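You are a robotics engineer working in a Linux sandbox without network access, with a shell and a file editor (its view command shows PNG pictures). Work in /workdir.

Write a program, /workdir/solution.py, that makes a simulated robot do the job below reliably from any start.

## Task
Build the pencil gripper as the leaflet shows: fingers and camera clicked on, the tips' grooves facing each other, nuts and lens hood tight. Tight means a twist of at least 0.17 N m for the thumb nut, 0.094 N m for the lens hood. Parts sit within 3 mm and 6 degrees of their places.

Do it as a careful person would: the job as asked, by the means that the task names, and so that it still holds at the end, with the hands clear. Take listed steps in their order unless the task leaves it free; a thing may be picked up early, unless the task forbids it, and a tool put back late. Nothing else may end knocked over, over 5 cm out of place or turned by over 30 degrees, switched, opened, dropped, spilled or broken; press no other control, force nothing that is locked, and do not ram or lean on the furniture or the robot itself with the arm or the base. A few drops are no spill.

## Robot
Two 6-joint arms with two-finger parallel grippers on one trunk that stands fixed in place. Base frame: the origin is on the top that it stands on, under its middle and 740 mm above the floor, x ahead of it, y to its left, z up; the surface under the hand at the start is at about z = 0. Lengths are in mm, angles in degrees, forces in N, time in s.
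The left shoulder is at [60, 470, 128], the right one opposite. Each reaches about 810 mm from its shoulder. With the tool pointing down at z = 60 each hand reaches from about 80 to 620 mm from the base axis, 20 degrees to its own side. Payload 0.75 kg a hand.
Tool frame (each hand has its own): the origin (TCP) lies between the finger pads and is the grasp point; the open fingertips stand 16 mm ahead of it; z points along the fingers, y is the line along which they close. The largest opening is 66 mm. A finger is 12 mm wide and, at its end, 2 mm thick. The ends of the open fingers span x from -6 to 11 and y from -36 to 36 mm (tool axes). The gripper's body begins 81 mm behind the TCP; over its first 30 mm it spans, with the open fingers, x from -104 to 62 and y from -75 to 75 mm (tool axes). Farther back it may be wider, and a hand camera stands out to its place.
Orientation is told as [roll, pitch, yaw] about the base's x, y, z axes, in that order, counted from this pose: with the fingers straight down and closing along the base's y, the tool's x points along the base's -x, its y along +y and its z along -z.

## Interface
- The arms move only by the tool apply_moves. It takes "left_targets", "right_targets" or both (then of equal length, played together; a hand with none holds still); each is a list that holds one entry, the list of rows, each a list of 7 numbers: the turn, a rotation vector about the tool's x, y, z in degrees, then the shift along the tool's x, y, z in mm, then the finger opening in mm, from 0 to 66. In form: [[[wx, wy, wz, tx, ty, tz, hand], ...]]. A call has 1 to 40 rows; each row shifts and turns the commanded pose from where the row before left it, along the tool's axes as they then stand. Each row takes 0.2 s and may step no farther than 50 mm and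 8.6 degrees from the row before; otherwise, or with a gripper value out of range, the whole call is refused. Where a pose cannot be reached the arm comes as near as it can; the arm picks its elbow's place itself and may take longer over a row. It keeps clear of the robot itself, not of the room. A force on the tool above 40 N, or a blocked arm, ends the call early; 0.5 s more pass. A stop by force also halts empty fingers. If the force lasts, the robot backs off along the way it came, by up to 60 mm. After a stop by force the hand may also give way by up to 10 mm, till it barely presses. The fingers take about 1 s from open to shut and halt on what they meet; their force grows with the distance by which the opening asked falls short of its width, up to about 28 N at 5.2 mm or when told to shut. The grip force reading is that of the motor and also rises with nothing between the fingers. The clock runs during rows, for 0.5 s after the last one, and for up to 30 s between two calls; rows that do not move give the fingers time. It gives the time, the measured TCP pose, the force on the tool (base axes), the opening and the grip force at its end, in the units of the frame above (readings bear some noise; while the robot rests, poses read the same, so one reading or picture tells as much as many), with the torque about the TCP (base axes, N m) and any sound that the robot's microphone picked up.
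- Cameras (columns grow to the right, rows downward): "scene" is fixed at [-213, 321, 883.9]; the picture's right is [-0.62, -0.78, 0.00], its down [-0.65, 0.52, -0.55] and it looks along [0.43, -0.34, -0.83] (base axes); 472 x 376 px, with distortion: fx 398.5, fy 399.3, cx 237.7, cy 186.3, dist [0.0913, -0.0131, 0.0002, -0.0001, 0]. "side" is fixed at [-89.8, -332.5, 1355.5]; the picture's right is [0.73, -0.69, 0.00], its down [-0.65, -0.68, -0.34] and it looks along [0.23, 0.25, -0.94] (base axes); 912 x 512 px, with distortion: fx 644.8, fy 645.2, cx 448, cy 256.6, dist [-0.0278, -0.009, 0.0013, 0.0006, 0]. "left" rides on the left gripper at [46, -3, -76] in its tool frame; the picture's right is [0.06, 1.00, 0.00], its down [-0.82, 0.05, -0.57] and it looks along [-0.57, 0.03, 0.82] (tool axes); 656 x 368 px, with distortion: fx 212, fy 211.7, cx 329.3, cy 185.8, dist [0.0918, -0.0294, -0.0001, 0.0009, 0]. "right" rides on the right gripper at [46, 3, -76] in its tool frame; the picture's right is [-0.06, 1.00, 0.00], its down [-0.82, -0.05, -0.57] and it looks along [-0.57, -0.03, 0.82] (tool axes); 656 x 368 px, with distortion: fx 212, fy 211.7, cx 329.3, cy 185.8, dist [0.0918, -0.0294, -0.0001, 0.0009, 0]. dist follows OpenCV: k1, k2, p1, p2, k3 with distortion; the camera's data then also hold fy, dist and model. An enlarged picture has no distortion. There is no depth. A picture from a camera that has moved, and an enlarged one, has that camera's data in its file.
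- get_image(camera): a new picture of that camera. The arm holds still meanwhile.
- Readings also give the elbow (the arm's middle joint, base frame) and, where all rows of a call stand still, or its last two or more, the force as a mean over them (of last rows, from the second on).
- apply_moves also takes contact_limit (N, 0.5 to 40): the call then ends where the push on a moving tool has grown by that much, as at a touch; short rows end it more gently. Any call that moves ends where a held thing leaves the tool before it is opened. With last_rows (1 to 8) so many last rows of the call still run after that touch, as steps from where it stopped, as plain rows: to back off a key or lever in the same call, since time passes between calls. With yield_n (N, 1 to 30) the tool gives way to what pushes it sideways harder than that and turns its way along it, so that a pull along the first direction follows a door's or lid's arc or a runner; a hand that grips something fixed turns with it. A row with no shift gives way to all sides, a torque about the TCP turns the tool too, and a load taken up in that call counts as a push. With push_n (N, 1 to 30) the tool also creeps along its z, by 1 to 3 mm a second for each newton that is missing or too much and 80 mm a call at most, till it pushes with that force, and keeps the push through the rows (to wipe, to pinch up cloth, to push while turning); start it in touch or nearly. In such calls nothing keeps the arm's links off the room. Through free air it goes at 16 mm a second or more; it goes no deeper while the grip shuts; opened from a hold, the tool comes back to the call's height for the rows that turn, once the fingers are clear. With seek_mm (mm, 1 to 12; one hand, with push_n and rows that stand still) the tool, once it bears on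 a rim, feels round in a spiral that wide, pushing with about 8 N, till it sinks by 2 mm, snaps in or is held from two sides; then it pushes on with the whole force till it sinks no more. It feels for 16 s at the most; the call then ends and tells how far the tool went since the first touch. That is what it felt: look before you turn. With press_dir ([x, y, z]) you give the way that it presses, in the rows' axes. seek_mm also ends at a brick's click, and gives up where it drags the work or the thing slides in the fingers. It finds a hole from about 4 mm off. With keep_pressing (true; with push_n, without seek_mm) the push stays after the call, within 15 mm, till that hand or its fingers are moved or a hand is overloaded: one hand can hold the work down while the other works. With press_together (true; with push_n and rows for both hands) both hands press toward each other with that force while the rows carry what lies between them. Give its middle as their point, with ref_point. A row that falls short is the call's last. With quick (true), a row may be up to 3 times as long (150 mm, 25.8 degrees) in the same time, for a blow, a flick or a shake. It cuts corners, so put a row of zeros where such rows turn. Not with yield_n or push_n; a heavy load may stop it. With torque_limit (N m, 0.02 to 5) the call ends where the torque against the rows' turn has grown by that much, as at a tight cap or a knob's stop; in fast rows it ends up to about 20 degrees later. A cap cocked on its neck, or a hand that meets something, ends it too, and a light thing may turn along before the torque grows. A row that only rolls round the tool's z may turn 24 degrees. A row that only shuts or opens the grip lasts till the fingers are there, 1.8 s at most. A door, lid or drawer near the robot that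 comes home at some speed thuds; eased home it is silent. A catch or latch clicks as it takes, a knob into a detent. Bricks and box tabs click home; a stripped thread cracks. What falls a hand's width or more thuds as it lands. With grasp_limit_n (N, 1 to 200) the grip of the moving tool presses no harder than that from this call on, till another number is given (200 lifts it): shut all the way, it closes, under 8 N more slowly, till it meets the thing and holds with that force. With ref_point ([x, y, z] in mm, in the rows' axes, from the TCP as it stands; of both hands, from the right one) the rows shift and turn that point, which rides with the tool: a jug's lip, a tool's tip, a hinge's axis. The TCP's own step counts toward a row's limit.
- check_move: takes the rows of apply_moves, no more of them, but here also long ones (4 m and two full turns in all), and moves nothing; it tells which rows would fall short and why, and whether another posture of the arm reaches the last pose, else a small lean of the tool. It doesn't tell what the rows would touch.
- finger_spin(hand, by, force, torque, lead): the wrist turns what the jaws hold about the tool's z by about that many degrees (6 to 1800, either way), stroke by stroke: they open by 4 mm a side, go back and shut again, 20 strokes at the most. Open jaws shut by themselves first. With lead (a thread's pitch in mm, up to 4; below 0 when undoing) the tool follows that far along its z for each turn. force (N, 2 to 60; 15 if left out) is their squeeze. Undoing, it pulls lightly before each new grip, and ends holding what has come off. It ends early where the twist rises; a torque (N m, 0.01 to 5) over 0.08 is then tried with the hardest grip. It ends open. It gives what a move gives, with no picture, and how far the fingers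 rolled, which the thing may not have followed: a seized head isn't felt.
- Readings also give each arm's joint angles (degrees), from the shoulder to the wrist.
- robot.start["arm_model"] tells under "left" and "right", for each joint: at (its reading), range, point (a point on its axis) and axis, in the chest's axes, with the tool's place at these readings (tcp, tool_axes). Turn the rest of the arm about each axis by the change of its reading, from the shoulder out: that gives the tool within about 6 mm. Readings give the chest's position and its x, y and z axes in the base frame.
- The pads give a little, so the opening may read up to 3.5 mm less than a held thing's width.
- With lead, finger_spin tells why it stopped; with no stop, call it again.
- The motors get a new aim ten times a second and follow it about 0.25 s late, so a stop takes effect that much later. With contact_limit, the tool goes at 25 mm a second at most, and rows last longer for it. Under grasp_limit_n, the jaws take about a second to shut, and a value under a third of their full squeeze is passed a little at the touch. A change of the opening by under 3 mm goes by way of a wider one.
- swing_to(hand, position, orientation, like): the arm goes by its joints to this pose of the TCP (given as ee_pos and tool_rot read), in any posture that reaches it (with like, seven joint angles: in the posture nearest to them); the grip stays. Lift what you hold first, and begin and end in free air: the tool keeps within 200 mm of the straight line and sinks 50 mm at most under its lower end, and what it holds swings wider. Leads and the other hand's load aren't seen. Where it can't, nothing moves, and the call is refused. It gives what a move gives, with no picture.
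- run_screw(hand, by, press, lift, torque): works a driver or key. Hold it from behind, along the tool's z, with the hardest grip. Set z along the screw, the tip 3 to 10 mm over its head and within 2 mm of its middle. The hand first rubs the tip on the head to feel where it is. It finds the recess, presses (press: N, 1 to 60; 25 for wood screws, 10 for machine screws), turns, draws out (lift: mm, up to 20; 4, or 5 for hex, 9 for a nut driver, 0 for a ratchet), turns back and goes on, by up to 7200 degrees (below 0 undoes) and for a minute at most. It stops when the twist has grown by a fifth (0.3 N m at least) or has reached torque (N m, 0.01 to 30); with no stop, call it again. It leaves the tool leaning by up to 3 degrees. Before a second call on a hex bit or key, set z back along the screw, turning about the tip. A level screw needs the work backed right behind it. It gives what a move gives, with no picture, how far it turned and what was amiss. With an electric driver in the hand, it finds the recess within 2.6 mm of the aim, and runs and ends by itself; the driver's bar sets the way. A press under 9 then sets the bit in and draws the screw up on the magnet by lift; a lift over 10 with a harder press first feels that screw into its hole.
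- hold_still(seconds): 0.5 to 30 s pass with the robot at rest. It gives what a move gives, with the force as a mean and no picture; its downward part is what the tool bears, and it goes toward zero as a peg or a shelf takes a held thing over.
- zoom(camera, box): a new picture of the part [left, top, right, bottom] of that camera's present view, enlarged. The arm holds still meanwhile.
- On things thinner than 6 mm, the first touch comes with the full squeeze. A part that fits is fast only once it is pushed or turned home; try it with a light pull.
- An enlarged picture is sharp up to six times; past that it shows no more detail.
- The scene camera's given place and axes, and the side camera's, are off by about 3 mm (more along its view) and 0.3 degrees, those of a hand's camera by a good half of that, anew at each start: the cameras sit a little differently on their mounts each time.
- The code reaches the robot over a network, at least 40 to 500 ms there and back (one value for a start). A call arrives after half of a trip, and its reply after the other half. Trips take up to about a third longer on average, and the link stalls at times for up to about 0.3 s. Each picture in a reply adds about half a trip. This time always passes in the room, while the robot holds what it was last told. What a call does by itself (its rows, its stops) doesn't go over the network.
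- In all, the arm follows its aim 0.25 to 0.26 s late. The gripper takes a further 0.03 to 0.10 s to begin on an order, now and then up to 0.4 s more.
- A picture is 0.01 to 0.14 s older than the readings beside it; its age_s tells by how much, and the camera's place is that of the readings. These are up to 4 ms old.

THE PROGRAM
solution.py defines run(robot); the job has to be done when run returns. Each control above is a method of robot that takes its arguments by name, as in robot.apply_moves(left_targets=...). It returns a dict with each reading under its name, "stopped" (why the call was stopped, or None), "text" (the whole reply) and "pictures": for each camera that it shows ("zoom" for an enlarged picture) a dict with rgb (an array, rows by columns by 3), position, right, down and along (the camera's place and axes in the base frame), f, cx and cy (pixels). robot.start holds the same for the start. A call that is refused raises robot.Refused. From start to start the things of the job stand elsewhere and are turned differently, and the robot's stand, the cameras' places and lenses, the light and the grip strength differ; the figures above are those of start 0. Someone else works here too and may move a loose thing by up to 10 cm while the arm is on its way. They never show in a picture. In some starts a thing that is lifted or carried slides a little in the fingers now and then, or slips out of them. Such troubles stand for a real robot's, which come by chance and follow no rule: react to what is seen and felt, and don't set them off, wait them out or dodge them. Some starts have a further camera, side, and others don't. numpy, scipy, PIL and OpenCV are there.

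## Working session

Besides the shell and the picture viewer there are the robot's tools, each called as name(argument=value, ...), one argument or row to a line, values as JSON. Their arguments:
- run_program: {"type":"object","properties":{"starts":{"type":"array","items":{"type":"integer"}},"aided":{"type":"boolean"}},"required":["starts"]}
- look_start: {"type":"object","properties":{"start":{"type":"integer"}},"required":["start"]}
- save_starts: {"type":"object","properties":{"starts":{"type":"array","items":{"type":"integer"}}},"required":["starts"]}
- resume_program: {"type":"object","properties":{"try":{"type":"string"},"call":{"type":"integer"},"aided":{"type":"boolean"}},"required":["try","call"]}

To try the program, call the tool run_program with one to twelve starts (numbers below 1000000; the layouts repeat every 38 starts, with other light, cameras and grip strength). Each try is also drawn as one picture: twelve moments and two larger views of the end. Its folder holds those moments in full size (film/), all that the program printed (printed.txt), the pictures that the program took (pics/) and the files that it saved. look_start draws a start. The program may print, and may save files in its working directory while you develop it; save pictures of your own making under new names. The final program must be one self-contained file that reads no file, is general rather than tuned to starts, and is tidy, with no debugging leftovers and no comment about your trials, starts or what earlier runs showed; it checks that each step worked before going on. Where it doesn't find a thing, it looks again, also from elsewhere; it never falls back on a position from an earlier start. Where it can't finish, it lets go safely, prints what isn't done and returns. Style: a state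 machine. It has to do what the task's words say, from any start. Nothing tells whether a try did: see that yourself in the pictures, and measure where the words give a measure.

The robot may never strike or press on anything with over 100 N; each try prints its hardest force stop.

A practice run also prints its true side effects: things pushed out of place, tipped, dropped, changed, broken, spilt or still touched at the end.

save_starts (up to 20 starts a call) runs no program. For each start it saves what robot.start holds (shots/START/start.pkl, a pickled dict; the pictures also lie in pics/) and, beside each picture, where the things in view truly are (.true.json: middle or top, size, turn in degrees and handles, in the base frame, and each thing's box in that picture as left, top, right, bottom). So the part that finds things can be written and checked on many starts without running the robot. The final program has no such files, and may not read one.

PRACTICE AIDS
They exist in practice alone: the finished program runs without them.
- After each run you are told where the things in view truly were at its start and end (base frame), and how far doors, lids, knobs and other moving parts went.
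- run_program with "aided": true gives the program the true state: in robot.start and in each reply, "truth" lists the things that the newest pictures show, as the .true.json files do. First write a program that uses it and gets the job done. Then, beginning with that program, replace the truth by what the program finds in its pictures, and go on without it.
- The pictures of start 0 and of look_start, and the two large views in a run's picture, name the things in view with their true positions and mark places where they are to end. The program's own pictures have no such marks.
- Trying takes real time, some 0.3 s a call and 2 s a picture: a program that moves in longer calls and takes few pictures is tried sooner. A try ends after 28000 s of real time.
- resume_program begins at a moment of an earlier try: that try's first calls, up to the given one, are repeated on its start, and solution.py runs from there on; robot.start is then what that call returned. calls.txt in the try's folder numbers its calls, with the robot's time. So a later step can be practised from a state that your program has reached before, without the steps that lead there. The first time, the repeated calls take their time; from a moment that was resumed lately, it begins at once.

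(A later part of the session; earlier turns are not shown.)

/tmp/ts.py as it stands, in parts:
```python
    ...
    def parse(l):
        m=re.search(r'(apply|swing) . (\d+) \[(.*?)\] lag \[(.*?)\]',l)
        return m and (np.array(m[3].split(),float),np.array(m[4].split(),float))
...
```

```bash
cd /workdir/dev; cat p_job.py | sed -n 380,730p
```

```text
        return self.choose

    def lay_aside(self):
        """Lowers a part whose pose in the hand is unknown or of no use onto a free place, leaning so that it
        rather comes to lie upright, and lets it lie as it will."""
        arm, part, terrain = self.errand.arm, self.errand.part, terrain_of(self.cell)
        roll = max((0, 35, -35), key=lambda roll: (DOWN[:3, :3] @ rot((roll * DEG, 0, 0)) @ part.local[:3, 2])[2] - abs(roll) / 90)
        tool = DOWN @ pose(turn=rot((roll * DEG, 0, 0)))
        depth = -min(carry(tool @ part.local, part.kind.shape.corners())[:, 2].min() + 2, carry(tool, hand_points(WIDEST))[:, 2].min() - 3)
        for place in free_places(terrain, part.kind.radius + 25):
            low = at(*place, depth) @ tool
            if strain(arm, low) < 1 and terrain.clearance(carry(low, hand_points(WIDEST)), 12) > 0:
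                self.travel(arm, raised(low, part.kind.radius + 15), room=part.kind.radius)
                arm.move(low, 4, free=False, contact_limit=9)
                break
        arm.grip(arm.width + 16)
        self.forget(part)
        self.refuted = []
        self.rise(arm, 45)
        return self.choose

    # ---- mounting it

    def align(self):
        arm, step = self.errand.arm, self.step
        tolerance = (step.play, step.play, 2.5, 1.0, 1.0, 0.45 if step.kind.radius > 30 else 1.0)
        if not arm.move(self.target(step.entry + 6), 5):
            raise Trouble('a move was stopped')
        for attempt in range(4):
            goal = self.target(step.entry - 0.5)
            nudges = arm.settle(goal, carry(goal @ self.errand.part.local, step.lead), tolerance, 5.5)
            if self.height() < step.entry - 1.9:
                return self.insert
            if attempt and not nudges:
                break
            self.sight_seat(12)
            if self.has_slid():
                return self.rethink
        arm.dip(self.height() - step.entry + 3)
        if self.height() > step.entry - 1:
            arm.dip(3)
        return self.insert

    def lower(self, height):
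        self.errand.arm.move(self.target(height), 4, rest=3, free=False)

    def insert(self):
        """Lowers the part till it bears; where it catches on the way, it is wiggled."""
        step, stalls = self.step, 0
        while self.height() > step.bears + (2.5 if stalls else 1.2):
            before = self.height()
            self.lower(max(before - 8, step.bears - 4 - 2 * stalls))
            if before - self.height() < 0.4:
                stalls += 1
                if stalls > 3:
                    raise Trouble(f'the {step.kind.name} does not go in')
                self.wiggle(1.0 + stalls)
        return self.press

    def wiggle(self, radius):
        """Circles the command while the part bears lightly on what stops it."""
        arm, centre = self.errand.arm, self.target(self.height() - 3)
        angles = np.linspace(0, 4 * np.pi, 17)
        path = [arm.joints_for(pose(radius * np.sin(t / 4) * np.array([np.cos(t), np.sin(t), 0])) @ centre) for t in angles]
        arm.follow([q for q in path if q is not None] or [arm.joints], rest=3, free=False)

    def caught(self):
        """Whether the part's catch, or that of the part under it, has been heard to take, and not to let go since."""
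        step = self.step
        return self.cell.link.clicks >= self.clicks + step.clicks or not (step.clicks or step.on and STEPS[step.on].clicks)

    def press(self):
        """Presses the part home, and one that clicks harder and harder till it does."""
        step = self.step
        for depth in PRESSES:
            self.lower(self.height() - depth)
            self.fastened = step.clicks and self.caught()
            if self.height() < -3.2 and not self.fastened:
                raise Trouble(f'the {step.kind.name} has gone down beside its seat')
            if self.caught():
                return self.start_thread if step.kind.threaded else self.centre if step.kind in SLIDING else self.release
        raise Trouble(f'the {step.kind.name} does not click')

    def centre(self):
        """Pressing may have moved the jaws along their guide; the held part leads them back to the middle."""
        arm, part = self.errand.arm, self.errand.part
        start = (inv(self.base.pose()) @ part.pose())[0, 3]
        goal = about(self.base.pose(), at(x=self.step.seat[0, 3] - start, z=-1.5)) @ arm.pose()
        arm.settle(goal, part.middle(), (0.9, 0.9, 2.5, 2, 2, 2), tries=5, free=False)
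        for step, other in self.mounted.items():
            if step.free.any():
                other.put(self.base, step.seat, SEATED + step.free)
        return self.release if self.caught() else self.secure

    def secure(self):
        """Presses the held part till a catch that was heard to let go has taken again."""
        arm = self.errand.arm
        for depth in PRESSES:
            if not self.caught():
                arm.move(raised(arm.pose(), -depth), 4, rest=3, free=False)
        return self.release

    def screwing_pose(self):
        return upright_round(self.step.kind, self.seat(), yaw_of(self.errand.arm.pose() @ DOWN))

    def roll_range(self):
        """From where to where the last joint may turn with the open fingers clear, in the sense that tightens."""
        arm, terrain, tool = self.errand.arm, terrain_of(self.cell), self.screwing_pose()
        here, points = arm.joints[5], hand_points(self.errand.hold.width + 8)
        for margin in (4, 1):
            ends = []
            for way in (-arm.sign, arm.sign):
                angle = here
                while abs(angle + 5 * way) < 160 and terrain.clearance(carry(tool @ at(yaw=arm.sign * (angle + 5 * way - here)), points), margin) > -1:
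                    angle += 5 * way
                ends.append(angle)
            if abs(ends[1] - ends[0]) >= 45:
                break
        return ends

    def regrip(self, angle):
        """Opens, turns back to this angle, makes up for any drift of the hand, and shuts again."""
        arm, width = self.errand.arm, self.errand.hold.width
        arm.bear(False)
        arm.play([], width + 8, rest=3)
        arm.roll(angle, 22)
        goal = self.screwing_pose()
        if arm.settle(goal, carry(goal, (0, 0, 12)), (1.1, 1.1, 2.0, 2, 2, 10), tries=5):
            arm.grip(width + 8)
        if (abs(arm.miss(goal, carry(goal, (0, 0, 12)))[:3]) > (3, 3, 6)).any():
            raise Trouble(f'the hand does not come to rest round the {self.step.kind.name}')
        arm.play([], 0, rest=3)
        if arm.width < width - 4.5:
            raise Trouble(f'the fingers missed the {self.step.kind.name}')
        arm.bear(True)

    def start_thread(self):
        """Leaves the part on the start of its thread and sets the open hand upright round it."""
        arm = self.errand.arm
        self.leave_in_seat(self.errand.hold.width + 8)
        self.strokes, self.idle_twists, self.turned, self.on_thread = self.roll_range(), [], 0.0, True
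        arm.move(self.screwing_pose(), 4)
        return self.run_down

    def run_down(self):
        """Turns the part stroke by stroke till the twist rises."""
        arm, (first, last) = self.errand.arm, self.strokes
        while self.turned < 12 * 360:
            self.regrip(first)
            self.turned += max(abs(last - first), 20)
            if not arm.roll(last, 10, torque_limit=0.08):
                return self.tighten
            self.idle_twists.append(arm.twist)
        self.on_thread = False
        raise Trouble(f'the {self.step.kind.name} does not come tight')

    def tighten(self):
        """Turns on in small steps till the twist is well over what is asked, or as high as the fingers can give."""
        arm, (first, last), tight = self.errand.arm, self.strokes, self.step.kind.tight
        friction, stroke = np.clip(np.median(self.idle_twists or [0.05]), 0, 0.15), min(75, abs(last - first))
        for _ in range(4):
            self.regrip(first)
            twists = [0.0, 0.0]
            for angle in np.linspace(first, first + arm.sign * stroke, int(stroke / 3) + 2)[1:]:
                arm.roll(angle, 4)
                twists.append(arm.twist - friction)
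                self.fastened = np.mean(twists[-3:]) > 1.2 * tight + 0.035
                if self.fastened:
                    return self.secure
            if np.mean(twists[-5:]) < 0.4 * tight:
                return self.run_down
        self.fastened = np.mean(twists[-5:]) > tight
        if not self.fastened:
            raise Trouble(f'the fingers slip on the {self.step.kind.name}')
        return self.secure

    def leave_in_seat(self, opening):
        """Eases the push and lets go without a pull."""
        self.errand.arm.dip(0)
        self.errand.arm.play([], opening, rest=3)
        self.errand.part.put_down(self.base, inv(self.base.pose()) @ self.seat(), SEATED + self.step.free)

    def release(self):
        self.leave_in_seat(self.errand.put.opening)
        self.rise(self.errand.arm, 45)
        return self.verify

    # ---- checking it

    def examine(self, arm, step, part, yaws):
        """Looks at a part on the base, from here (None) or with the hand turned so, till it shows in its seat.
        Tells whether it does; None if it doesn't show at all."""
        expected, astray = part.local if self.sits(step, part) else step.seat, None
        for yaw in yaws:
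            part.put(self.base, expected, SEATED + step.free)
            if yaw is None or self.watch(arm, part.middle(), 190, yaw=yaw, oblique=20):
                picture = arm.eye.aim(part.corners(), 20)
                arm.eye.see(picture, self.base, 0.5)
                fit = arm.eye.refit(picture, part, [], ASTRAY)
                proved = proof(picture, part.shape().placed(fit.T), arm.eye.screen(picture, [part])) > PROVED
                if proved and arm.eye.see(picture, part, 0.5, fit) and part.local[2, 3] > step.seat[2, 3] - 4:
                    if self.sits(step, part):
                        self.bed_down(step, part)
                        return True
                    astray = part.local
        part.put(self.base, *((expected, SEATED + step.free) if astray is None else (astray, spread(2, 3))))
        return None if astray is None else False

    def sits(self, step, part):
        return (abs(twist_between(step.seat, part.local)) < step.slack * (1 + 0.05 * self.troubles)).all()

    def unseat(self, part, shown):
        """Makes a loose part of one that is not fast in its seat."""
        if shown is None:
            self.forget(part)
        else:
            part.put_down(None, part.pose(), spread(2, 3), propped=True)
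            part.score = SURE

    def verify(self):
        arm, part, step = self.errand.arm, self.errand.part, self.step
        self.travel(arm, arm.pose(), WIDEST)
        seated = self.examine(arm, step, part, (None, 0, 70 * arm.sign))
        self.fastened = self.fastened and self.caught()
        if self.fastened or seated and not step.fastens and self.caught():
            self.mounted[step] = part
            self.begin_step()
            return self.choose
        if self.on_thread and seated is not None and self.troubles <= PATIENCE:
            self.troubles += 1
            return self.return_to_thread
        self.on_thread = False
        self.unseat(part, seated)
        self.errand = None
        raise Trouble(f'the {step.kind.name} is not fast in its seat')

    def bed_down(self, step, part):
        """A part in its seat lies at the seat's height, and a plate lies level."""
        level = at(*part.local[:2, 3], step.seat[2, 3], yaw_of(part.local))
        sureness = np.diag(np.r_[0, 0, 1 / 0.25, np.ones(2) * (step.kind in PLATES) / (0.2 * DEG), 0] ** 2)
        self.cell.estimate.learn(self.base, part, level, sureness, np.zeros(6), 0)

    def inspect(self):
        """After a part would not go in, looks whether what lies open to view of the loosely mounted parts still sits right."""
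        self.suspect, terrain = False, terrain_of(self.cell)
        for step, part in list(self.mounted.items())[::-1]:
            if not step.fastens and (terrain.gaps(part.corners(), 1) > -1.5).mean() > 0.25:
                arm = self.nearest_arm(part.middle())
                if self.examine(arm, step, part, (0, 70 * arm.sign)) is False:
                    del self.mounted[step]
                    self.unseat(part, False)
                    break
        return self.choose

    def true_up(self):
        """Looks at the tips last of all, since mounting them may have left the jaws off their places along the guide."""
        for step in (step for step in STEPS if step.kind is TIP):
            part, arm = self.mounted[step], self.nearest_arm(self.mounted[step].middle())
            seated = self.examine(arm, step, part, (0, 70 * arm.sign, -40 * arm.sign))
            if not seated:
                del self.mounted[step]
                self.unseat(part, seated)
                raise Trouble('a tip has left its seat')
            off = part.local[0, 3] - step.seat[0, 3]
            if abs(off) > TRUE_ENOUGH + 0.1 * self.troubles:
                self.troubles += 3
                self.pinch(arm, at(part.local[0, 3] - np.clip(off, -2.5, 2.5), 0, step.seat[2, 3]))
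                return self.choose
        return self.finish

    def pinch(self, arm, seat):
        """Closes the fingers almost to a tip's width round this place on the base, which leads the tip there."""
        tool = self.base.pose() @ seat @ at(z=35, yaw=90) @ DOWN @ at(x=-3)
        self.travel(arm, raised(tool, 25), 25)
        for goal in (raised(tool, 14), tool):
            arm.move(goal, 4)
            arm.settle(goal, carry(goal, (0, 0, 16)), (0.6, 0.6, 1.5, 2, 2, 2), tries=6)
        for opening in (15.5, 25):
            arm.play([], opening, rest=3)
        self.rise(arm, 45)

    # ---- trouble and the end

    def recover(self, trouble):
        print(trouble)
        self.troubles += 1
        if self.troubles > PATIENCE + 4:
            return self.let_go
        return self.choose if self.errand is None else self.back_off

    def back_off(self):
        """Lifts the hand clear. With the part still in it, it tries again, or by way of the table; else the part is looked for."""
        errand = self.errand
        arm, part = errand.arm, errand.part
        at_seat = errand.spot is None and errand.put is not None and self.near_base(part)
        if part.held and not self.fastened and self.holding():
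            self.failures += 1
            self.rise(arm, np.clip(self.step.hover - self.height(), 10, 90) if at_seat else 15)
            if self.troubles > PATIENCE or self.failures % 4 == 0 or not self.grip_fits():
                return self.lay_aside
            if self.failures % 4 == 3 and at_seat:
                self.suspect = True
                self.shunned.append((arm, self.target(0)))
                return self.rethink
            return self.review
        opening = max(arm.opening or arm.width + 6, errand.hold.width + 5)
        if part.held and at_seat:
            self.suspect = not self.fastened
            self.leave_in_seat(opening)
        elif part.parent is not self.base and part in self.cell.things:
            self.forget(part)
        arm.grip(opening)
        self.rise(arm, 45)
        return self.verify if part.parent is self.base and part in self.cell.things and self.troubles <= PATIENCE else self.choose

    def near_base(self, part):
        return norm((part.middle() - self.base.middle())[:2]) < 100

    def return_to_thread(self):
        """Brings the open hand down round the part on its thread again."""
        arm = self.errand.arm
        tool = self.seat() @ self.errand.put.turn @ self.errand.hold.tool
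        self.travel(arm, raised(tool, 45), self.errand.hold.width + 8)
        arm.move(self.screwing_pose(), 5)
        return self.run_down

    def finish(self):
        self.park(*self.cell.arms)
        return self.report

    def let_go(self):
        """The last resort: opens the hands and draws them up, as far as the robot will."""
        for arm in self.cell.arms:
            with contextlib.suppress(Trouble, self.cell.link.robot.Refused):
                arm.grip(arm.width + 12)
                self.rise(arm, 60)
        return self.report

    def report(self):
        left = [step.kind.name for step in self.remaining()]
        if self.cell.link.clicks < sum(step.clicks for step in self.mounted):
            left.append('a part that was heard to come out of its catch')
        print('not mounted: ' + ', '.join(left) if left else 'the gripper is built')


def run(robot):
    Job(robot).run()
```

```bash
cd /workdir/dev; cat > chk.py <<'E'
import ast,sys,collections,re
src=open('/workdir/solution.py').read();tree=ast.parse(src)
loads=collections.Counter();attrs=collections.Counter();kw=collections.Counter()
for n in ast.walk(tree):
    if isinstance(n,ast.Name) and isinstance(n.ctx,ast.Load):loads[n.id]+=1
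    if isinstance(n,ast.Attribute) and isinstance(n.ctx,ast.Load):attrs[n.attr]+=1
    if isinstance(n,ast.keyword):kw[n.arg]+=1
defs=collections.Counter()
for n in tree.body:
    names=[]
    if isinstance(n,(ast.FunctionDef,ast.ClassDef)):names=[n.name]
    elif isinstance(n,ast.Assign):names=[x.id for t in n.targets for x in ast.walk(t) if isinstance(x,ast.Name)]
    elif isinstance(n,(ast.Import,ast.ImportFrom)):names=[a.asname or a.name for a in n.names]
    for k in names:
        defs[k]+=1
        if not loads[k] and k!='run':print('unused global',k,n.lineno)
        if defs[k]>1:print('defined twice',k,n.lineno)
    if isinstance(n,ast.ClassDef):
        for m in n.body:
            if isinstance(m,ast.FunctionDef) and not m.name.startswith('__') and not attrs[m.name]:print('unused method',n.name,m.name)
for n in ast.walk(tree):
    if isinstance(n,ast.Attribute) and isinstance(n.ctx,ast.Store) and not attrs[n.attr]:print('attr never read',n.attr,n.lineno)
    if isinstance(n,ast.FunctionDef):
        l={x.id for x in ast.walk(n) if isinstance(x,ast.Name) and isinstance(x.ctx,ast.Load)}
        s={x.id for x in ast.walk(n) if isinstance(x,ast.Name) and isinstance(x.ctx,ast.Store)}
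        for a in n.args.args:
            if a.arg not in l and a.arg!='self':print('unused param',n.name,a.arg)
        for k in s-l-{'_'}:print('unused local',n.name,k)
        for k in (s|{a.arg for a in n.args.args})&set(defs):print('shadows',n.name,k)
import builtins
allst={x.id for x in ast.walk(tree) if isinstance(x,ast.Name) and isinstance(x.ctx,ast.Store)}|{a.arg for x in ast.walk(tree) if isinstance(x,ast.arguments) for a in x.args+([x.vararg] if x.vararg else [])+([x.kwarg] if x.kwarg else [])}|set(defs)|{x.name for x in ast.walk(tree) if isinstance(x,(ast.FunctionDef,ast.ExceptHandler))}
for k in loads:
    if k not in allst and not hasattr(builtins,k):print('undefined',k)
# default params never passed
calls=collections.defaultdict(list)
for n in ast.walk(tree):
    if isinstance(n,ast.Call):
        f=n.func.id if isinstance(n.func,ast.Name) else n.func.attr if isinstance(n.func,ast.Attribute) else None
        calls[f].append(n)
for c in ast.walk(tree):
  for n in getattr(c,'body',[]) if isinstance(getattr(c,'body',None),list) else []:
    if isinstance(n,ast.FunctionDef) and n.args.defaults:
        args=[a.arg for a in n.args.args if a.arg!='self'];name=c.name if n.name=='__init__' else n.name
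        for i in range(len(args)-len(n.args.defaults),len(args)):
            used=any(len(k.args)>i or any(w.arg==args[i] or w.arg is None for w in k.keywords) or any(isinstance(a,ast.Starred) for a in k.args) for k in calls[name])
            if not used:print('default never overridden',name,args[i])
L=src.split('\n');print('max line',max(map(len,L)),'lines >130:',sum(len(l)>130 for l in L),'>140:',sum(len(l)>140 for l in L))
for i,l in enumerate(L):
    if '#' in l and not l.startswith('# ----') and not l.startswith('    # ----'):print(i+1,l)
E
python chk.py; sed -n 960,1420p ../solution.py
```

```text
shadows ring outline
shadows prism outline
unused param __radd__ zero
attr never read force 561
default never overridden aim most
default never overridden recognise fit
max line 153 lines >130: 34 >140: 7
12 # A pose is a 4x4 matrix; a twist is (shift in mm, rotation vector in rad) in the pose's own axes.
127         self.sides = sides      # the faces' borders: start, end
128         self.owner = owner      # the face of each side
129         self.planes = planes    # for each face: a point and the normal
130         self.tints = tints      # for each face: the name of its colour
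131         self.edges = edges      # start, end, the two faces' normals, (rounding, weight, 0)
768 # The axes of the base: x along its studs, y toward the camera post, z up. A part's origin is under its middle.
988 # Each tint's brightness (as a logarithm), redness and blueness against the table's colour: mean and scatter.
1698 # The gaps beside the part, the margins round the fingers, and how ill those serve.
1702 # Unknown things are taken to be as high as a tall part, and lower only where that leaves no fair way.

class Thing(Frame):
    """A frame with the shape of its kind; while it stands as it came, its rest belongs to that.
    A loose thing that doesn't lie on the table alone is propped."""

    def __init__(self, estimate, kind, parent, local, doubt):
        super().__init__(estimate, parent, local, doubt)
        self.kind, self.resting, self.held, self.propped = kind, False, False, False
        self.score, self.relief = 0.0, None

    def shape(self):
        return self.kind.shape + self.kind.rest.shape if self.resting else self.kind.shape

    def put_down(self, parent, local, doubt, propped=False):
        self.held, self.propped = False, propped
        self.put(parent, local, doubt)

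    def corners(self):
        return carry(self.pose(), self.shape().corners())

    def middle(self):
        return carry(self.pose(), self.kind.centre)

    def holds(self, point, margin):
        """Whether the point lies over or under the thing, or within the margin of that."""
        return cv2.pointPolygonTest(cv2.convexHull(self.corners()[:, :2].astype(np.float32)), tuple(point[:2]), True) > -margin


# Each tint's brightness (as a logarithm), redness and blueness against the table's colour: mean and scatter.
TINTS = {'table': ((-0.2, 0.0, 0.0), (0.45, 0.08, 0.08)), 'white': ((0.25, 0.05, -0.08), (0.3, 0.1, 0.1)),
         'black': ((-1.8, 0.06, -0.08), (0.55, 0.17, 0.17)), 'grey': ((-0.6, 0.03, -0.01), (0.7, 0.1, 0.1)),
         'metal': ((-0.2, 0.04, -0.03), (0.9, 0.1, 0.1)), 'brass': ((-0.6, 0.5, -1.0), (0.95, 0.26, 0.22)),
         'wood': ((-0.3, 0.4, -0.62), (0.7, 0.17, 0.15)), 'red': ((-0.7, 1.85, -1.03), (0.7, 0.22, 0.16)),
         'orange': ((-0.4, 1.07, -1.1), (0.6, 0.2, 0.2)), 'blue': ((-0.65, -0.45, 1.0), (0.8, 0.15, 0.35)),
         'mint': ((-0.1, -0.9, -0.06), (0.6, 0.35, 0.15)), 'green': ((-1.2, -0.5, -0.55), (0.8, 0.4, 0.25)),
         'seal': ((-0.7, 1.55, -0.85), (0.7, 0.4, 0.25))}


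def likeness(colours, tint):
    mean, scatter = TINTS[tint]
    return (1 / (1 + ((((colours - mean) / scatter) ** 2).sum(-1) / 5) ** 3)).astype(np.float32)


def trial_twists(picture, shape, T, doubt, step, period):
    """Twists that cover the doubt of the pose as far as shifts within the picture don't, step pixels apart;
    also the twist for a shift of a pixel and how far such shifts may go."""
    corners = shape.corners()[::max(1, len(shape.corners()) // 40)]
    slopes = np.stack([edge_slopes(picture, T, corners, np.tile(way, (len(corners), 1))) for way in np.eye(2)], 1)
    mean = slopes.mean(0)
    shifts = mean @ doubt @ mean.T
    per_pixel = doubt @ mean.T @ np.linalg.inv(shifts)
    values, axes = np.linalg.eigh(doubt - per_pixel @ mean @ doubt)
    rest = axes * np.sqrt(np.maximum(values, 0))
    _, sizes, ways = np.linalg.svd((slopes - mean).reshape(-1, 6) @ rest / np.sqrt(len(corners)), full_matrices=False)
    twists = np.zeros((1, 6))
    for size, way in zip(sizes[:2], ways):
        twist = rest @ way
        far = min(2.5, (period or 360) * DEG / 2 / max(abs(twist[5]), 1e-9))
        count = min(int(far * size / step + 0.5), 18)
        twists = (twists[:, None] + np.linspace(-far, far, 2 * count + 1)[:, None] * twist * (count > 0)).reshape(-1, 6)
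    return twists, per_pixel, 3 * np.sqrt(np.linalg.eigvalsh(shifts).max())


def locate(picture, shape, T, doubt, screen, period=360):
    """The best fit of a shape that is expected at T before the camera."""
    middle = pose((shape.corners().min(0) + shape.corners().max(0)) / 2)
    centred, A = shape.placed(inv(middle)), adjoint(inv(middle))
    size = norm(centred.corners()).max() * picture.f / norm((T @ middle)[:3, 3])
    shrink = int(np.clip(size / 35, 1, 4))
    twists, per_pixel, radius = trial_twists(picture, centred, T @ middle, A @ doubt @ A.T, 1.5 * shrink + 1, period)
    starts = [T]
    if radius > 6 or len(twists) > 1:
        found = []
        for twist in twists:
            trial = twisted(T @ middle, twist)
            for score, shift, _ in slide(picture, centred, trial, min(radius + 4, 260), screen, shrink):
                moved = twisted(T @ middle, twist + per_pixel @ shift)
                wanted = picture.project(trial[:3, 3]) + shift
                moved = shifted_in_view(picture, moved, wanted - picture.project(moved[:3, 3]))
                found.append((score - 0.03 * (norm(shift) / (radius + 4)) ** 2, moved @ inv(middle)))
        starts = [start for _, start in sorted(found, key=lambda each: -each[0])[:3]] or starts
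    spacing = np.clip(size / 25, 2.5, 6)
    fits = [refine(picture, shape, start, T, doubt, screen, 3 + 2 * shrink, spacing) for start in starts]
    return max(fits, key=lambda fit: fit.quality)


class Eye:
    """A hand's camera: takes enlarged pictures of things and lets the estimate learn from them."""

    def __init__(self, cell, arm):
        self.cell, self.name, self.arm, self.frame = cell, arm.side, arm, arm.camera
        self.data = cell.link.robot.start['pictures'][arm.side]
        self.plain, self.table = Picture(self.data), None

    def place(self, picture):
        """The pose of the camera of a picture that was just taken."""
        return self.frame.pose() @ picture.turn

    def pixels(self, points):
        """Where points of the base frame lie in the plain picture, lens and all."""
        seen = carry(inv(self.frame.pose()), points)
        rays = np.clip(seen[:, :2] / np.maximum(seen[:, 2:], 5), -1.6, 1.6)
        k, r2 = self.data['dist'], (rays ** 2).sum(1, keepdims=True)
        return rays * (1 + k[0] * r2 + k[1] * r2 ** 2) * self.plain.f + self.plain.centre

    def take(self, box=None):
        """A picture of the box, or the plain one."""
        if box is None:
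            data = self.cell.link.call('get_image', camera=self.name)['pictures'][self.name]
        else:
            data = self.cell.link.call('zoom', camera=self.name, box=[float(side) for side in box])['pictures']['zoom']
        picture = Picture(data)
        read = self.arm.read_pose(self.arm.joints) @ self.arm.mount
        picture.turn = pose(turn=read[:3, :3].T @ picture.read[:3, :3])
        self.arm.age()
        return picture

    def aim(self, points, margin, most=5.0):
        """An enlarged picture that holds the points with a margin in mm."""
        pixels, size = self.pixels(points), self.plain.size
        pad = margin * self.plain.f / norm(points - self.frame.pose()[:3, 3]).min() + 3
        low, high = np.clip(pixels.min(0) - pad, 0, size), np.clip(pixels.max(0) + pad, 0, size)
        half = size / 2 * np.clip(((high - low) / size).max(), 1 / most, 1)
        if half[0] > 0.36 * size[0]:
            return self.take()
        middle = np.clip((low + high) / 2, half, size - half)
        return self.take([*(middle - half), *(middle + half)])

    def panorama(self):
        """One sharp picture of the whole strip that the hand's camera sees clear of the fingers."""
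        (width, height), f = STRIP, 760.0
        along = SIGHT @ self.arm.mount[:3, :3]
        turn = rot(unit(np.cross((0, 0, 1), along)) * np.arccos(along[2]))
        rays = np.dstack([*np.meshgrid(np.arange(width) - width / 2 + 0.5, np.arange(height) - height / 2 + 0.5),
                          np.full((height, width), f)]) @ turn.T
        total, weights = 0, 0
        for left in (20, 206, 392):
            tile = self.take([left, 0, left + 244, 137])
            pixels = tile.project(rays @ tile.turn[:3, :3])
            weight = np.exp(np.minimum(pixels, tile.size - pixels).min(-1, keepdims=True).clip(-300, 60) / 8)
            total, weights = total + weight * tile.sample(pixels, tile.rgb), weights + weight
        picture = Picture(dict(rgb=(total / weights).astype(np.uint8), f=f, cx=width / 2, cy=height / 2, position=np.zeros(3),
                               right=turn[:, 0], down=turn[:, 1], along=turn[:, 2]))
        picture.turn = pose(turn=turn)
        return picture

    def screen(self, picture, but=()):
        """All that may hide a thing in the picture, in the camera's axes."""
        seen_from = inv(self.place(picture))
        shapes = [both_fingers(FINGER_END + FINGER_ROOT, self.arm.width).placed(seen_from @ self.arm.pose())]
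        for thing in self.cell.things:
            centre = carry(seen_from @ thing.pose(), thing.kind.centre)
            if thing not in but and centre[2] > 10 and picture.inside(picture.project(centre), -1.5 * thing.kind.radius * picture.f / centre[2]):
                shapes.append(thing.shape().placed(seen_from @ thing.pose()))
        return sum(shapes)

    def floor(self, picture, frame, centre, radius):
        """The least doubt of one sight, as the shapes are only known so well; most of it lies along the view."""
        ray = (inv(frame.pose()) @ self.frame.pose())[:3, 3] - centre
        doubt = spread(0.06 + 0.3 * norm(ray) / picture.f, 15 / radius)
        doubt[:3, :3] += np.outer(ray, ray) * (0.3 / radius) ** 2
        return adjoint(pose(centre)) @ doubt @ adjoint(pose(centre)).T

    def fit(self, picture, thing, turn=SAME, looser=0.0):
        T = inv(self.place(picture)) @ thing.pose() @ turn
        doubt = self.cell.estimate.doubt(self.frame, thing) + self.floor(picture, thing, thing.kind.centre, thing.kind.radius)
        A = adjoint(inv(turn))
        return locate(picture, thing.shape(), T, A @ (doubt + looser) @ A.T, self.screen(picture, [thing]), thing.kind.period)

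    def refit(self, picture, thing, guesses, wild_guesses=(), better=1.15):
        """The fit where the thing is expected, unless a guess (turn, doubt) fits clearly better; then the thing is
        turned and loosened to that. The wild guesses are tried only while no fit is clear."""
        best, choice = self.fit(picture, thing), None
        for rank, guess in enumerate([*guesses, *wild_guesses]):
            if rank < len(guesses) or best.quality < CLEAR:
                fit = self.fit(picture, thing, *guess)
                if fit.quality > max(best.quality + 0.03, FOUND) and fit.length >= LEAST_EDGE and fit.worth > better * best.worth:
                    best, choice = fit, guess
        if choice:
            A = adjoint(inv(choice[0]))
            thing.local = thing.local @ choice[0]
            thing.loosen(A @ choice[1] @ A.T)
        return best

    def has_sunk(self, picture, thing):
        """Whether the thing shows clearly away from where it is expected, and not higher."""
        shift = carry(self.place(picture) @ self.fit(picture, thing).T, thing.kind.centre) - thing.middle()
        return norm(shift) > 2 and shift[2] < 0.5

    def accept(self, picture, frame, fit, centre, radius):
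        floor = self.floor(picture, frame, centre, radius)
        self.cell.estimate.learn(self.frame, frame, picture.turn @ fit.T, fit.info, fit.pull, floor)

    def see(self, picture, thing, least=FOUND, fit=None):
        """Fits the thing to the picture and, if it shows there, learns from that."""
        fit = fit or self.fit(picture, thing)
        shown = fit.quality >= least and fit.length >= LEAST_EDGE
        if shown:
            self.accept(picture, thing, fit, thing.kind.centre, thing.kind.radius)
        return shown

    def colours(self, picture, rgb):
        """Brightness, redness and blueness of colours of the picture, against the table in it."""
        def against(values, table):
            shares = (values + 4.0) / (table + 4.0)
            (r, g, b), mean = np.moveaxis(shares, -1, 0), shares.mean(-1)
            return np.stack([np.log(mean), (r - g) / mean, (b - (r + g) / 2) / mean], -1)

        if picture.table is None:
            some = picture.rgb[::8, ::8].reshape(-1, 3)
            self.table = np.median(some, 0) if self.table is None else self.table
            bare = some[likeness(against(some, self.table), 'table') > 0.3]
            picture.table = np.median(bare, 0) if len(bare) > 0.1 * len(some) else self.table
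        return against(rgb, picture.table)

    def rate(self, picture, shape, fit, screen, on_bare=True):
        """How well a fit bears out a thing: by its edges, by its tints, and by bare table round it."""
        seen = shape.placed(fit.T)
        corners = picture.project(seen.corners())
        step = max(2.0, np.ptp(corners, axis=0).max() / 30)
        low, high = corners.min(0) - 3 * step, corners.max(0) + 3 * step
        grid = np.dstack(np.meshgrid(*(np.arange(a, b, step) for a, b in zip(low, high))))
        pixels = grid.reshape(-1, 2)
        depth, face = seen.cast(picture.rays(pixels))
        shown = picture.inside(pixels) & (screen.cast(picture.rays(pixels))[0] >= depth)
        body = (face >= 0).reshape(grid.shape[:2]).astype(np.uint8)
        around = (cv2.dilate(body, np.ones((7, 7))) > cv2.dilate(body, np.ones((3, 3)))).ravel() & shown
        colours = self.colours(picture, picture.sample(grid, picture.rgb).reshape(-1, 3))
        tints = sum(likeness(colours[shown & (face >= 0) & (seen.tints[face] == tint)], tint).sum() for tint in set(seen.tints))
        bare = likeness(colours[around], 'table').sum() / (around.sum() + 1) if on_bare else 1
        visible, needed = body.ravel()[shown].sum(), np.clip(50 / np.ptp(shape.corners(), axis=0).max(), 0.5, 0.9)
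        return proof(picture, seen, screen) * min(1, 1.3 * tints / (visible + 1)) * min(1, 0.3 + bare) * min(1, visible / (body.sum() + 1) / needed) ** 2

    def in_view(self, picture, thing):
        """The share of the thing that lies within the picture and before all else."""
        points = carry(inv(self.place(picture)) @ thing.pose(), thing.kind.shape.corners())
        pixels = picture.project(points)
        shown = picture.inside(pixels)
        return (shown & (self.screen(picture, [thing]).cast(picture.rays(pixels))[0] > points[:, 2])).mean() if shown.any() else 0.0

    def recognise(self, picture, thing, fit=None):
        """Like see, for a loose thing, with its tints taken into account. Tells its score."""
        fit = fit or self.fit(picture, thing)
        score = self.rate(picture, thing.shape(), fit, self.screen(picture, [thing]), not thing.propped)
        if score > FOUND:
            thing.score = max(thing.score, score)
            self.accept(picture, thing, fit, thing.kind.centre, thing.kind.radius)
        return score

    def see_fingers(self):
        """The fingers' outline tells how the camera sits on the hand."""
        arm, picture = self.arm, self.take([200, 95, 456, 239])
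        T = inv(self.place(picture)) @ arm.pose()
        fit = locate(picture, both_fingers(FINGER_END, arm.width), T, self.cell.estimate.doubt(self.frame, arm.tool) + spread(0.1, 0.05),
                     both_fingers(FINGER_ROOT, arm.width).placed(T))
        if fit.quality > 0.4:
            self.accept(picture, arm.tool, fit, np.zeros(3), 100)


def on_table(T, shift, turn):
    """The doubt of a thing on the table; how one that has tipped over rests is less sure."""
    tipped = lean_of(T) > 1
    return spread([shift, shift, 0.05 + tipped], [0.05 + 3 * tipped, 0.05 + 3 * tipped, turn], pose(turn=T[:3, :3].T))


def in_hand(part, shift, turn):
    """The doubt of a part that may have slid and turned between the finger pads."""
    return spread(np.array([1, 0.2, 1]) * shift, np.array([0.25, 1, 0.25]) * turn, inv(part.local) @ PADS)


def about(axes, turn):
    """The same turn, made about these axes."""
    return axes @ turn @ inv(axes)


# ---------------------------------------------------------------- finding things

def likely_places(picture, kind, colours, free, scale):
    """Pixels round which edges of all directions and the kind's tints lie thick; scale is in pixels to the mm."""
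    gx, gy = (cv2.Scharr(cv2.resize(picture.tone, colours.shape[1::-1], interpolation=cv2.INTER_AREA), -1, *way) / 32
              for way in ((1, 0), (0, 1)))
    tensor = np.dstack([(gx * gx).sum(2), (gx * gy).sum(2), (gy * gy).sum(2)])
    tinted = cv2.dilate(np.max([likeness(colours, tint) for tint in kind.tints], 0), np.ones((3, 3)))
    weight, size = free * tinted / (tensor[..., 0] + tensor[..., 2] + 0.1), 0.45 * kind.radius * scale / COARSE
    xx, xy, yy = cv2.GaussianBlur(tensor * weight[..., None], (0, 0), size, borderType=cv2.BORDER_CONSTANT).transpose(2, 0, 1)
    corner = ((xx + yy) / 2 - np.hypot((xx - yy) / 2, xy)) * size
    vs, us = np.nonzero((corner >= cv2.dilate(corner, np.ones((2 * int(size) + 1,) * 2))) & (corner > 0.12))
    return (np.c_[us, vs][np.argsort(-corner[vs, us])[:6]] + 0.5) * COARSE - 0.5


def on_plane(picture, camera, pixel, height):
    ray = camera[:3, :3] @ np.r_[picture.rays(pixel), 1]
    return camera[:3, 3] + ray * (height - camera[2, 3]) / ray[2]


class Sighting:
    """A fit of a kind that lies on the table in one of its lays, or is propped (lay None).
    Of two readings of one place, that with more edges to show is worth more."""

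    def __init__(self, kind, T, fit, score, lay):
        self.kind, self.T, self.fit, self.score, self.lay = kind, T, fit, score, lay
        self.middle, self.worth = carry(T, kind.centre), (score - FOUND) * np.sqrt(fit.length)

    def enter(self, eye, picture, thing=None):
        """Makes it a thing of the cell, or what is known of this thing."""
        thing = thing or eye.cell.add(self.kind, self.T, 0)
        thing.put_down(None, self.T, spread(50, 30) if self.lay is None else on_table(self.T, 50, 30), self.lay is None)
        thing.score, thing.resting = self.score, self.kind.rest is not None and self.lay is self.kind.lays[0]
        eye.accept(picture, thing, self.fit, self.kind.centre, self.kind.radius)
        return thing


def table_sightings(eye, picture, screen, kind, pixel, lay):
    """Tries the kind near the pixel, lying in this way and turned every way."""
    camera, shape, centre, trials = eye.place(picture), kind.shape_at(lay), carry(lay, kind.centre), []
    spot = on_plane(picture, camera, pixel, centre[2])
    size = kind.radius * picture.f / norm(spot - camera[:3, 3])
    shrink, period = int(np.clip(size / 22, 2, 5)), 360 if lean_of(lay) > 1 else kind.period
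    for yaw in np.linspace(0, period, int(period * DEG * size / (2.6 * shrink)) + 1, endpoint=False):
        T = at(*spot[:2], 0, yaw) @ at(*-centre[:2]) @ lay
        for score, shift, _ in slide(picture, shape, inv(camera) @ T, 0.8 * size + 8, screen, shrink, 1):
            if score > 0.33:
                trials.append((score, pose(on_plane(picture, camera, pixel + shift, centre[2]) - spot) @ T))
    for _, T in sorted(trials, key=lambda trial: -trial[0])[:4]:
        H = adjoint(inv(T)) @ eye.frame.motion()
        doubt = H @ eye.cell.estimate.cov @ H.T + on_table(T, 6, 8)
        fit = refine(picture, shape, inv(camera) @ T, inv(camera) @ T, doubt, screen, 3 + 2 * shrink, 4)
        yield Sighting(kind, T, fit, eye.rate(picture, shape, fit, screen), lay)


def ranked(sightings):
    return sorted((each for each in sightings if each.worth > 0), key=lambda each: -each.worth)


def see_again(eye, picture):
    """Sees again the known things in the picture. Tells which of them should show well and don't."""
    missing = []
    for thing in sorted(eye.cell.lying(), key=lambda thing: -thing.kind.radius):
        share = eye.in_view(picture, thing)
        if share > 0.6 and eye.recognise(picture, thing) < 0.25 and share > 0.9:
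            missing.append(thing)
    return missing


def scan(eye, picture, wanted, tipped=()):
    """Adds things of the wanted kinds, of which some may have tipped over.
    A thing of a poor score gives way to a better reading of the same place."""
    cell = eye.cell
    colours, scale = eye.colours(picture, picture.coarse()), picture.f / eye.frame.pose()[2, 3]
    for small in (False, True):
        doubtful = [thing for thing in cell.lying() if thing.score < SURE and thing.kind.radius <= 50]
        screen = eye.screen(picture, doubtful)
        free = 1 - cv2.dilate(covered(picture, screen), np.ones((3, 3)))
        if small:
            free *= 1 - too_broad(clutter(eye, picture, screen))
        for each in ranked(each for kind in wanted if (kind.radius <= 50) == small
                           for pixel in likely_places(picture, kind, colours, free, scale)
                           for lay in (kind.lays if kind in tipped else kind.lays[:1])
                           for each in table_sightings(eye, picture, screen, kind, pixel, lay)):
            centre = carry(eye.place(picture) @ each.fit.T, each.kind.centre)
            rivals = [thing for thing in cell.things if thing.holds(centre, 4)]
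            if all(thing in doubtful and thing.score < each.score - 0.03 for thing in rivals):
                cell.things = [thing for thing in cell.things if thing not in rivals]
                each.enter(eye, picture)


def sides_of(kind, step):
    """Directions, step radians apart, from which the kind can be seen; those that look alike count once."""
    index = np.arange(int(4 * np.pi / step ** 2)) + 0.5
    z, angle = 1 - 2 * index / len(index), index * np.pi * (3 - np.sqrt(5))
    likes, kept = np.array(kind.likes)[:, :3, :3], np.zeros((0, 3))
    for way in np.c_[np.sqrt(1 - z * z) * np.cos(angle), np.sqrt(1 - z * z) * np.sin(angle), z]:
        if not (kept @ (likes @ way).T > np.cos(0.7 * step)).any():
            kept = np.r_[kept, [way]]
    return kept


def unexplained(picture, known):
    """The picture with little heed for the edges of the known shape."""
    marks = np.zeros(picture.size[::-1], np.uint8)
    us, vs = picture.project(outline(known, SAME, picture, None, 2)[0]).round().astype(int).clip(0, picture.size - 1).T
    marks[vs, us] = 1
    return picture.heeding(1 - 0.75 * cv2.dilate(marks, round_kernel(7)))


def propped_sightings(eye, picture, screen, kind, spot):
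    """Tries the kind with its middle near the spot, turned every way in space. The picture heeds no known edges."""
    camera, middle, trials = eye.place(picture), pose(kind.centre), []
    spot, shape = carry(inv(camera), spot), kind.shape.placed(inv(middle))
    size = kind.radius * picture.f / norm(spot)
    shrink = int(np.clip(size / 14, 1, 10))
    for way in sides_of(kind, 0.3):
        facing = aligning(way, -unit(spot))
        for score, shift, spin in slide(picture, shape, pose(spot) @ facing, 0.7 * size + 8, None, shrink, 1, np.arange(0, 360, 10) * DEG):
            trials.append((score, shifted_in_view(picture, pose(spot, rot(unit(spot) * spin)) @ facing, shift)))
    for _, T in sorted(trials, key=lambda trial: -trial[0])[:8]:
        doubt = spread((4, 4, 0.06 * norm(spot)), 12, middle @ aligning((0, 0, 1), unit(T[:3, 3]) @ T[:3, :3]))
        T = start = T @ inv(middle)
        for reach in (4 + 2 * shrink, 6):
            fit = refine(picture, kind.shape, T, start, doubt, screen, reach, 4)
            T = fit.T
        yield Sighting(kind, camera @ T, fit, eye.rate(picture, kind.shape, fit, screen, False), None)


def propped_guesses(eye, picture, kind, terrain):
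    """The few places of a panorama where the kind most likely lies on other things."""
    known, camera, sightings = eye.screen(picture), eye.place(picture), []
    picture = unexplained(picture, known)
    colours = eye.colours(picture, picture.coarse())
    free = cv2.resize(picture.heed ** 2, colours.shape[1::-1], interpolation=cv2.INTER_AREA) * (1 - too_broad(clutter(eye, picture, known)))
    for pixel in likely_places(picture, kind, colours, free, picture.f / (camera[2, 3] - 40)):
        for height in (15, 65, 110, 150):
            spot = on_plane(picture, camera, pixel, height)
            if terrain.clearance(ring(disc(kind.radius), 0) + spot, 12) < 25 + 0.5 * kind.radius:
                sightings += [each for each in propped_sightings(eye, picture, known, kind, spot) if terrain.bears(kind, each.T, 20)]
    best = []
    for each in sorted(sightings, key=lambda each: -each.score):
        if each.score > 0.3 and all(norm(each.middle - other.middle) > 30 for other in best):
            best.append(each)
    return best[:3]


def study(eye, kind, T, terrain):
    """Looks closely where the kind seems to lie at T, and enters the best reading: on the table, or on other things."""
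    picture, middle = eye.aim(carry(T, kind.shape.corners()), 20 + 0.3 * kind.radius), carry(T, kind.centre)
    see_again(eye, picture)
    screen, pixel = eye.screen(picture), picture.project(carry(inv(eye.place(picture)), middle))
    lying = ranked(each for lay in kind.lays for each in table_sightings(eye, picture, screen, kind, pixel, lay)
                   if not any(thing.holds(each.middle, 0) for thing in eye.cell.things))
    propped = ranked(each for each in propped_sightings(eye, unexplained(picture, screen), screen, kind, middle)
                     if terrain.bears(kind, each.T, 8) and all(each.fit.quality > other.fit.quality + 0.05 for other in lying[:1]))
    return any(each.enter(eye, picture) for each in ranked(lying[:1] + propped[:1])[:1])


def confirm(eye, part):
    """Looks closely at a loose part and at its neighbours. Tells whether it is there, be it turned or tipped over."""
    kind, picture = part.kind, eye.aim(part.corners(), 22)
    looser = spread(3, 6, pose(kind.centre)) if part.propped else on_table(part.pose(), 6, 10)
    fit, screen = eye.refit(picture, part, [(SAME, looser)]), eye.screen(picture, [part])
    score = eye.rate(picture, part.shape(), fit, screen, not part.propped)
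    score = np.clip(fit.quality - CLEAR + FOUND, score, score + 0.2)
    pixel = picture.project(carry(inv(eye.place(picture)), part.middle()))
    others = ranked(each for lay in kind.lays if not part.propped for each in table_sightings(eye, picture, screen, kind, pixel, lay))
    if others and others[0].worth > 1.15 * Sighting(kind, part.pose(), fit, score, None).worth:
        others[0].enter(eye, picture, part)
    elif score < FOUND or not eye.see(picture, part, fit=fit):
        return False
    for thing in eye.cell.lying():
        if thing is not part and thing.kind is not BASE and eye.in_view(picture, thing) > 0.6:
            eye.recognise(picture, thing)
    return True


def round_kernel(size):
    return cv2.getStructuringElement(cv2.MORPH_ELLIPSE, (size, size))


def clutter(eye, picture, known):
    """The coarse pixels that show neither bare table, nor a mere line on it, nor the known shape."""
    edges = norm(np.dstack([cv2.Scharr(picture.tone, -1, 1, 0), cv2.Scharr(picture.tone, -1, 0, 1)])) / 32 > 0.4
    busy = cv2.resize(edges.astype(np.float32), tuple(picture.size // COARSE), interpolation=cv2.INTER_AREA) > 0.3
```

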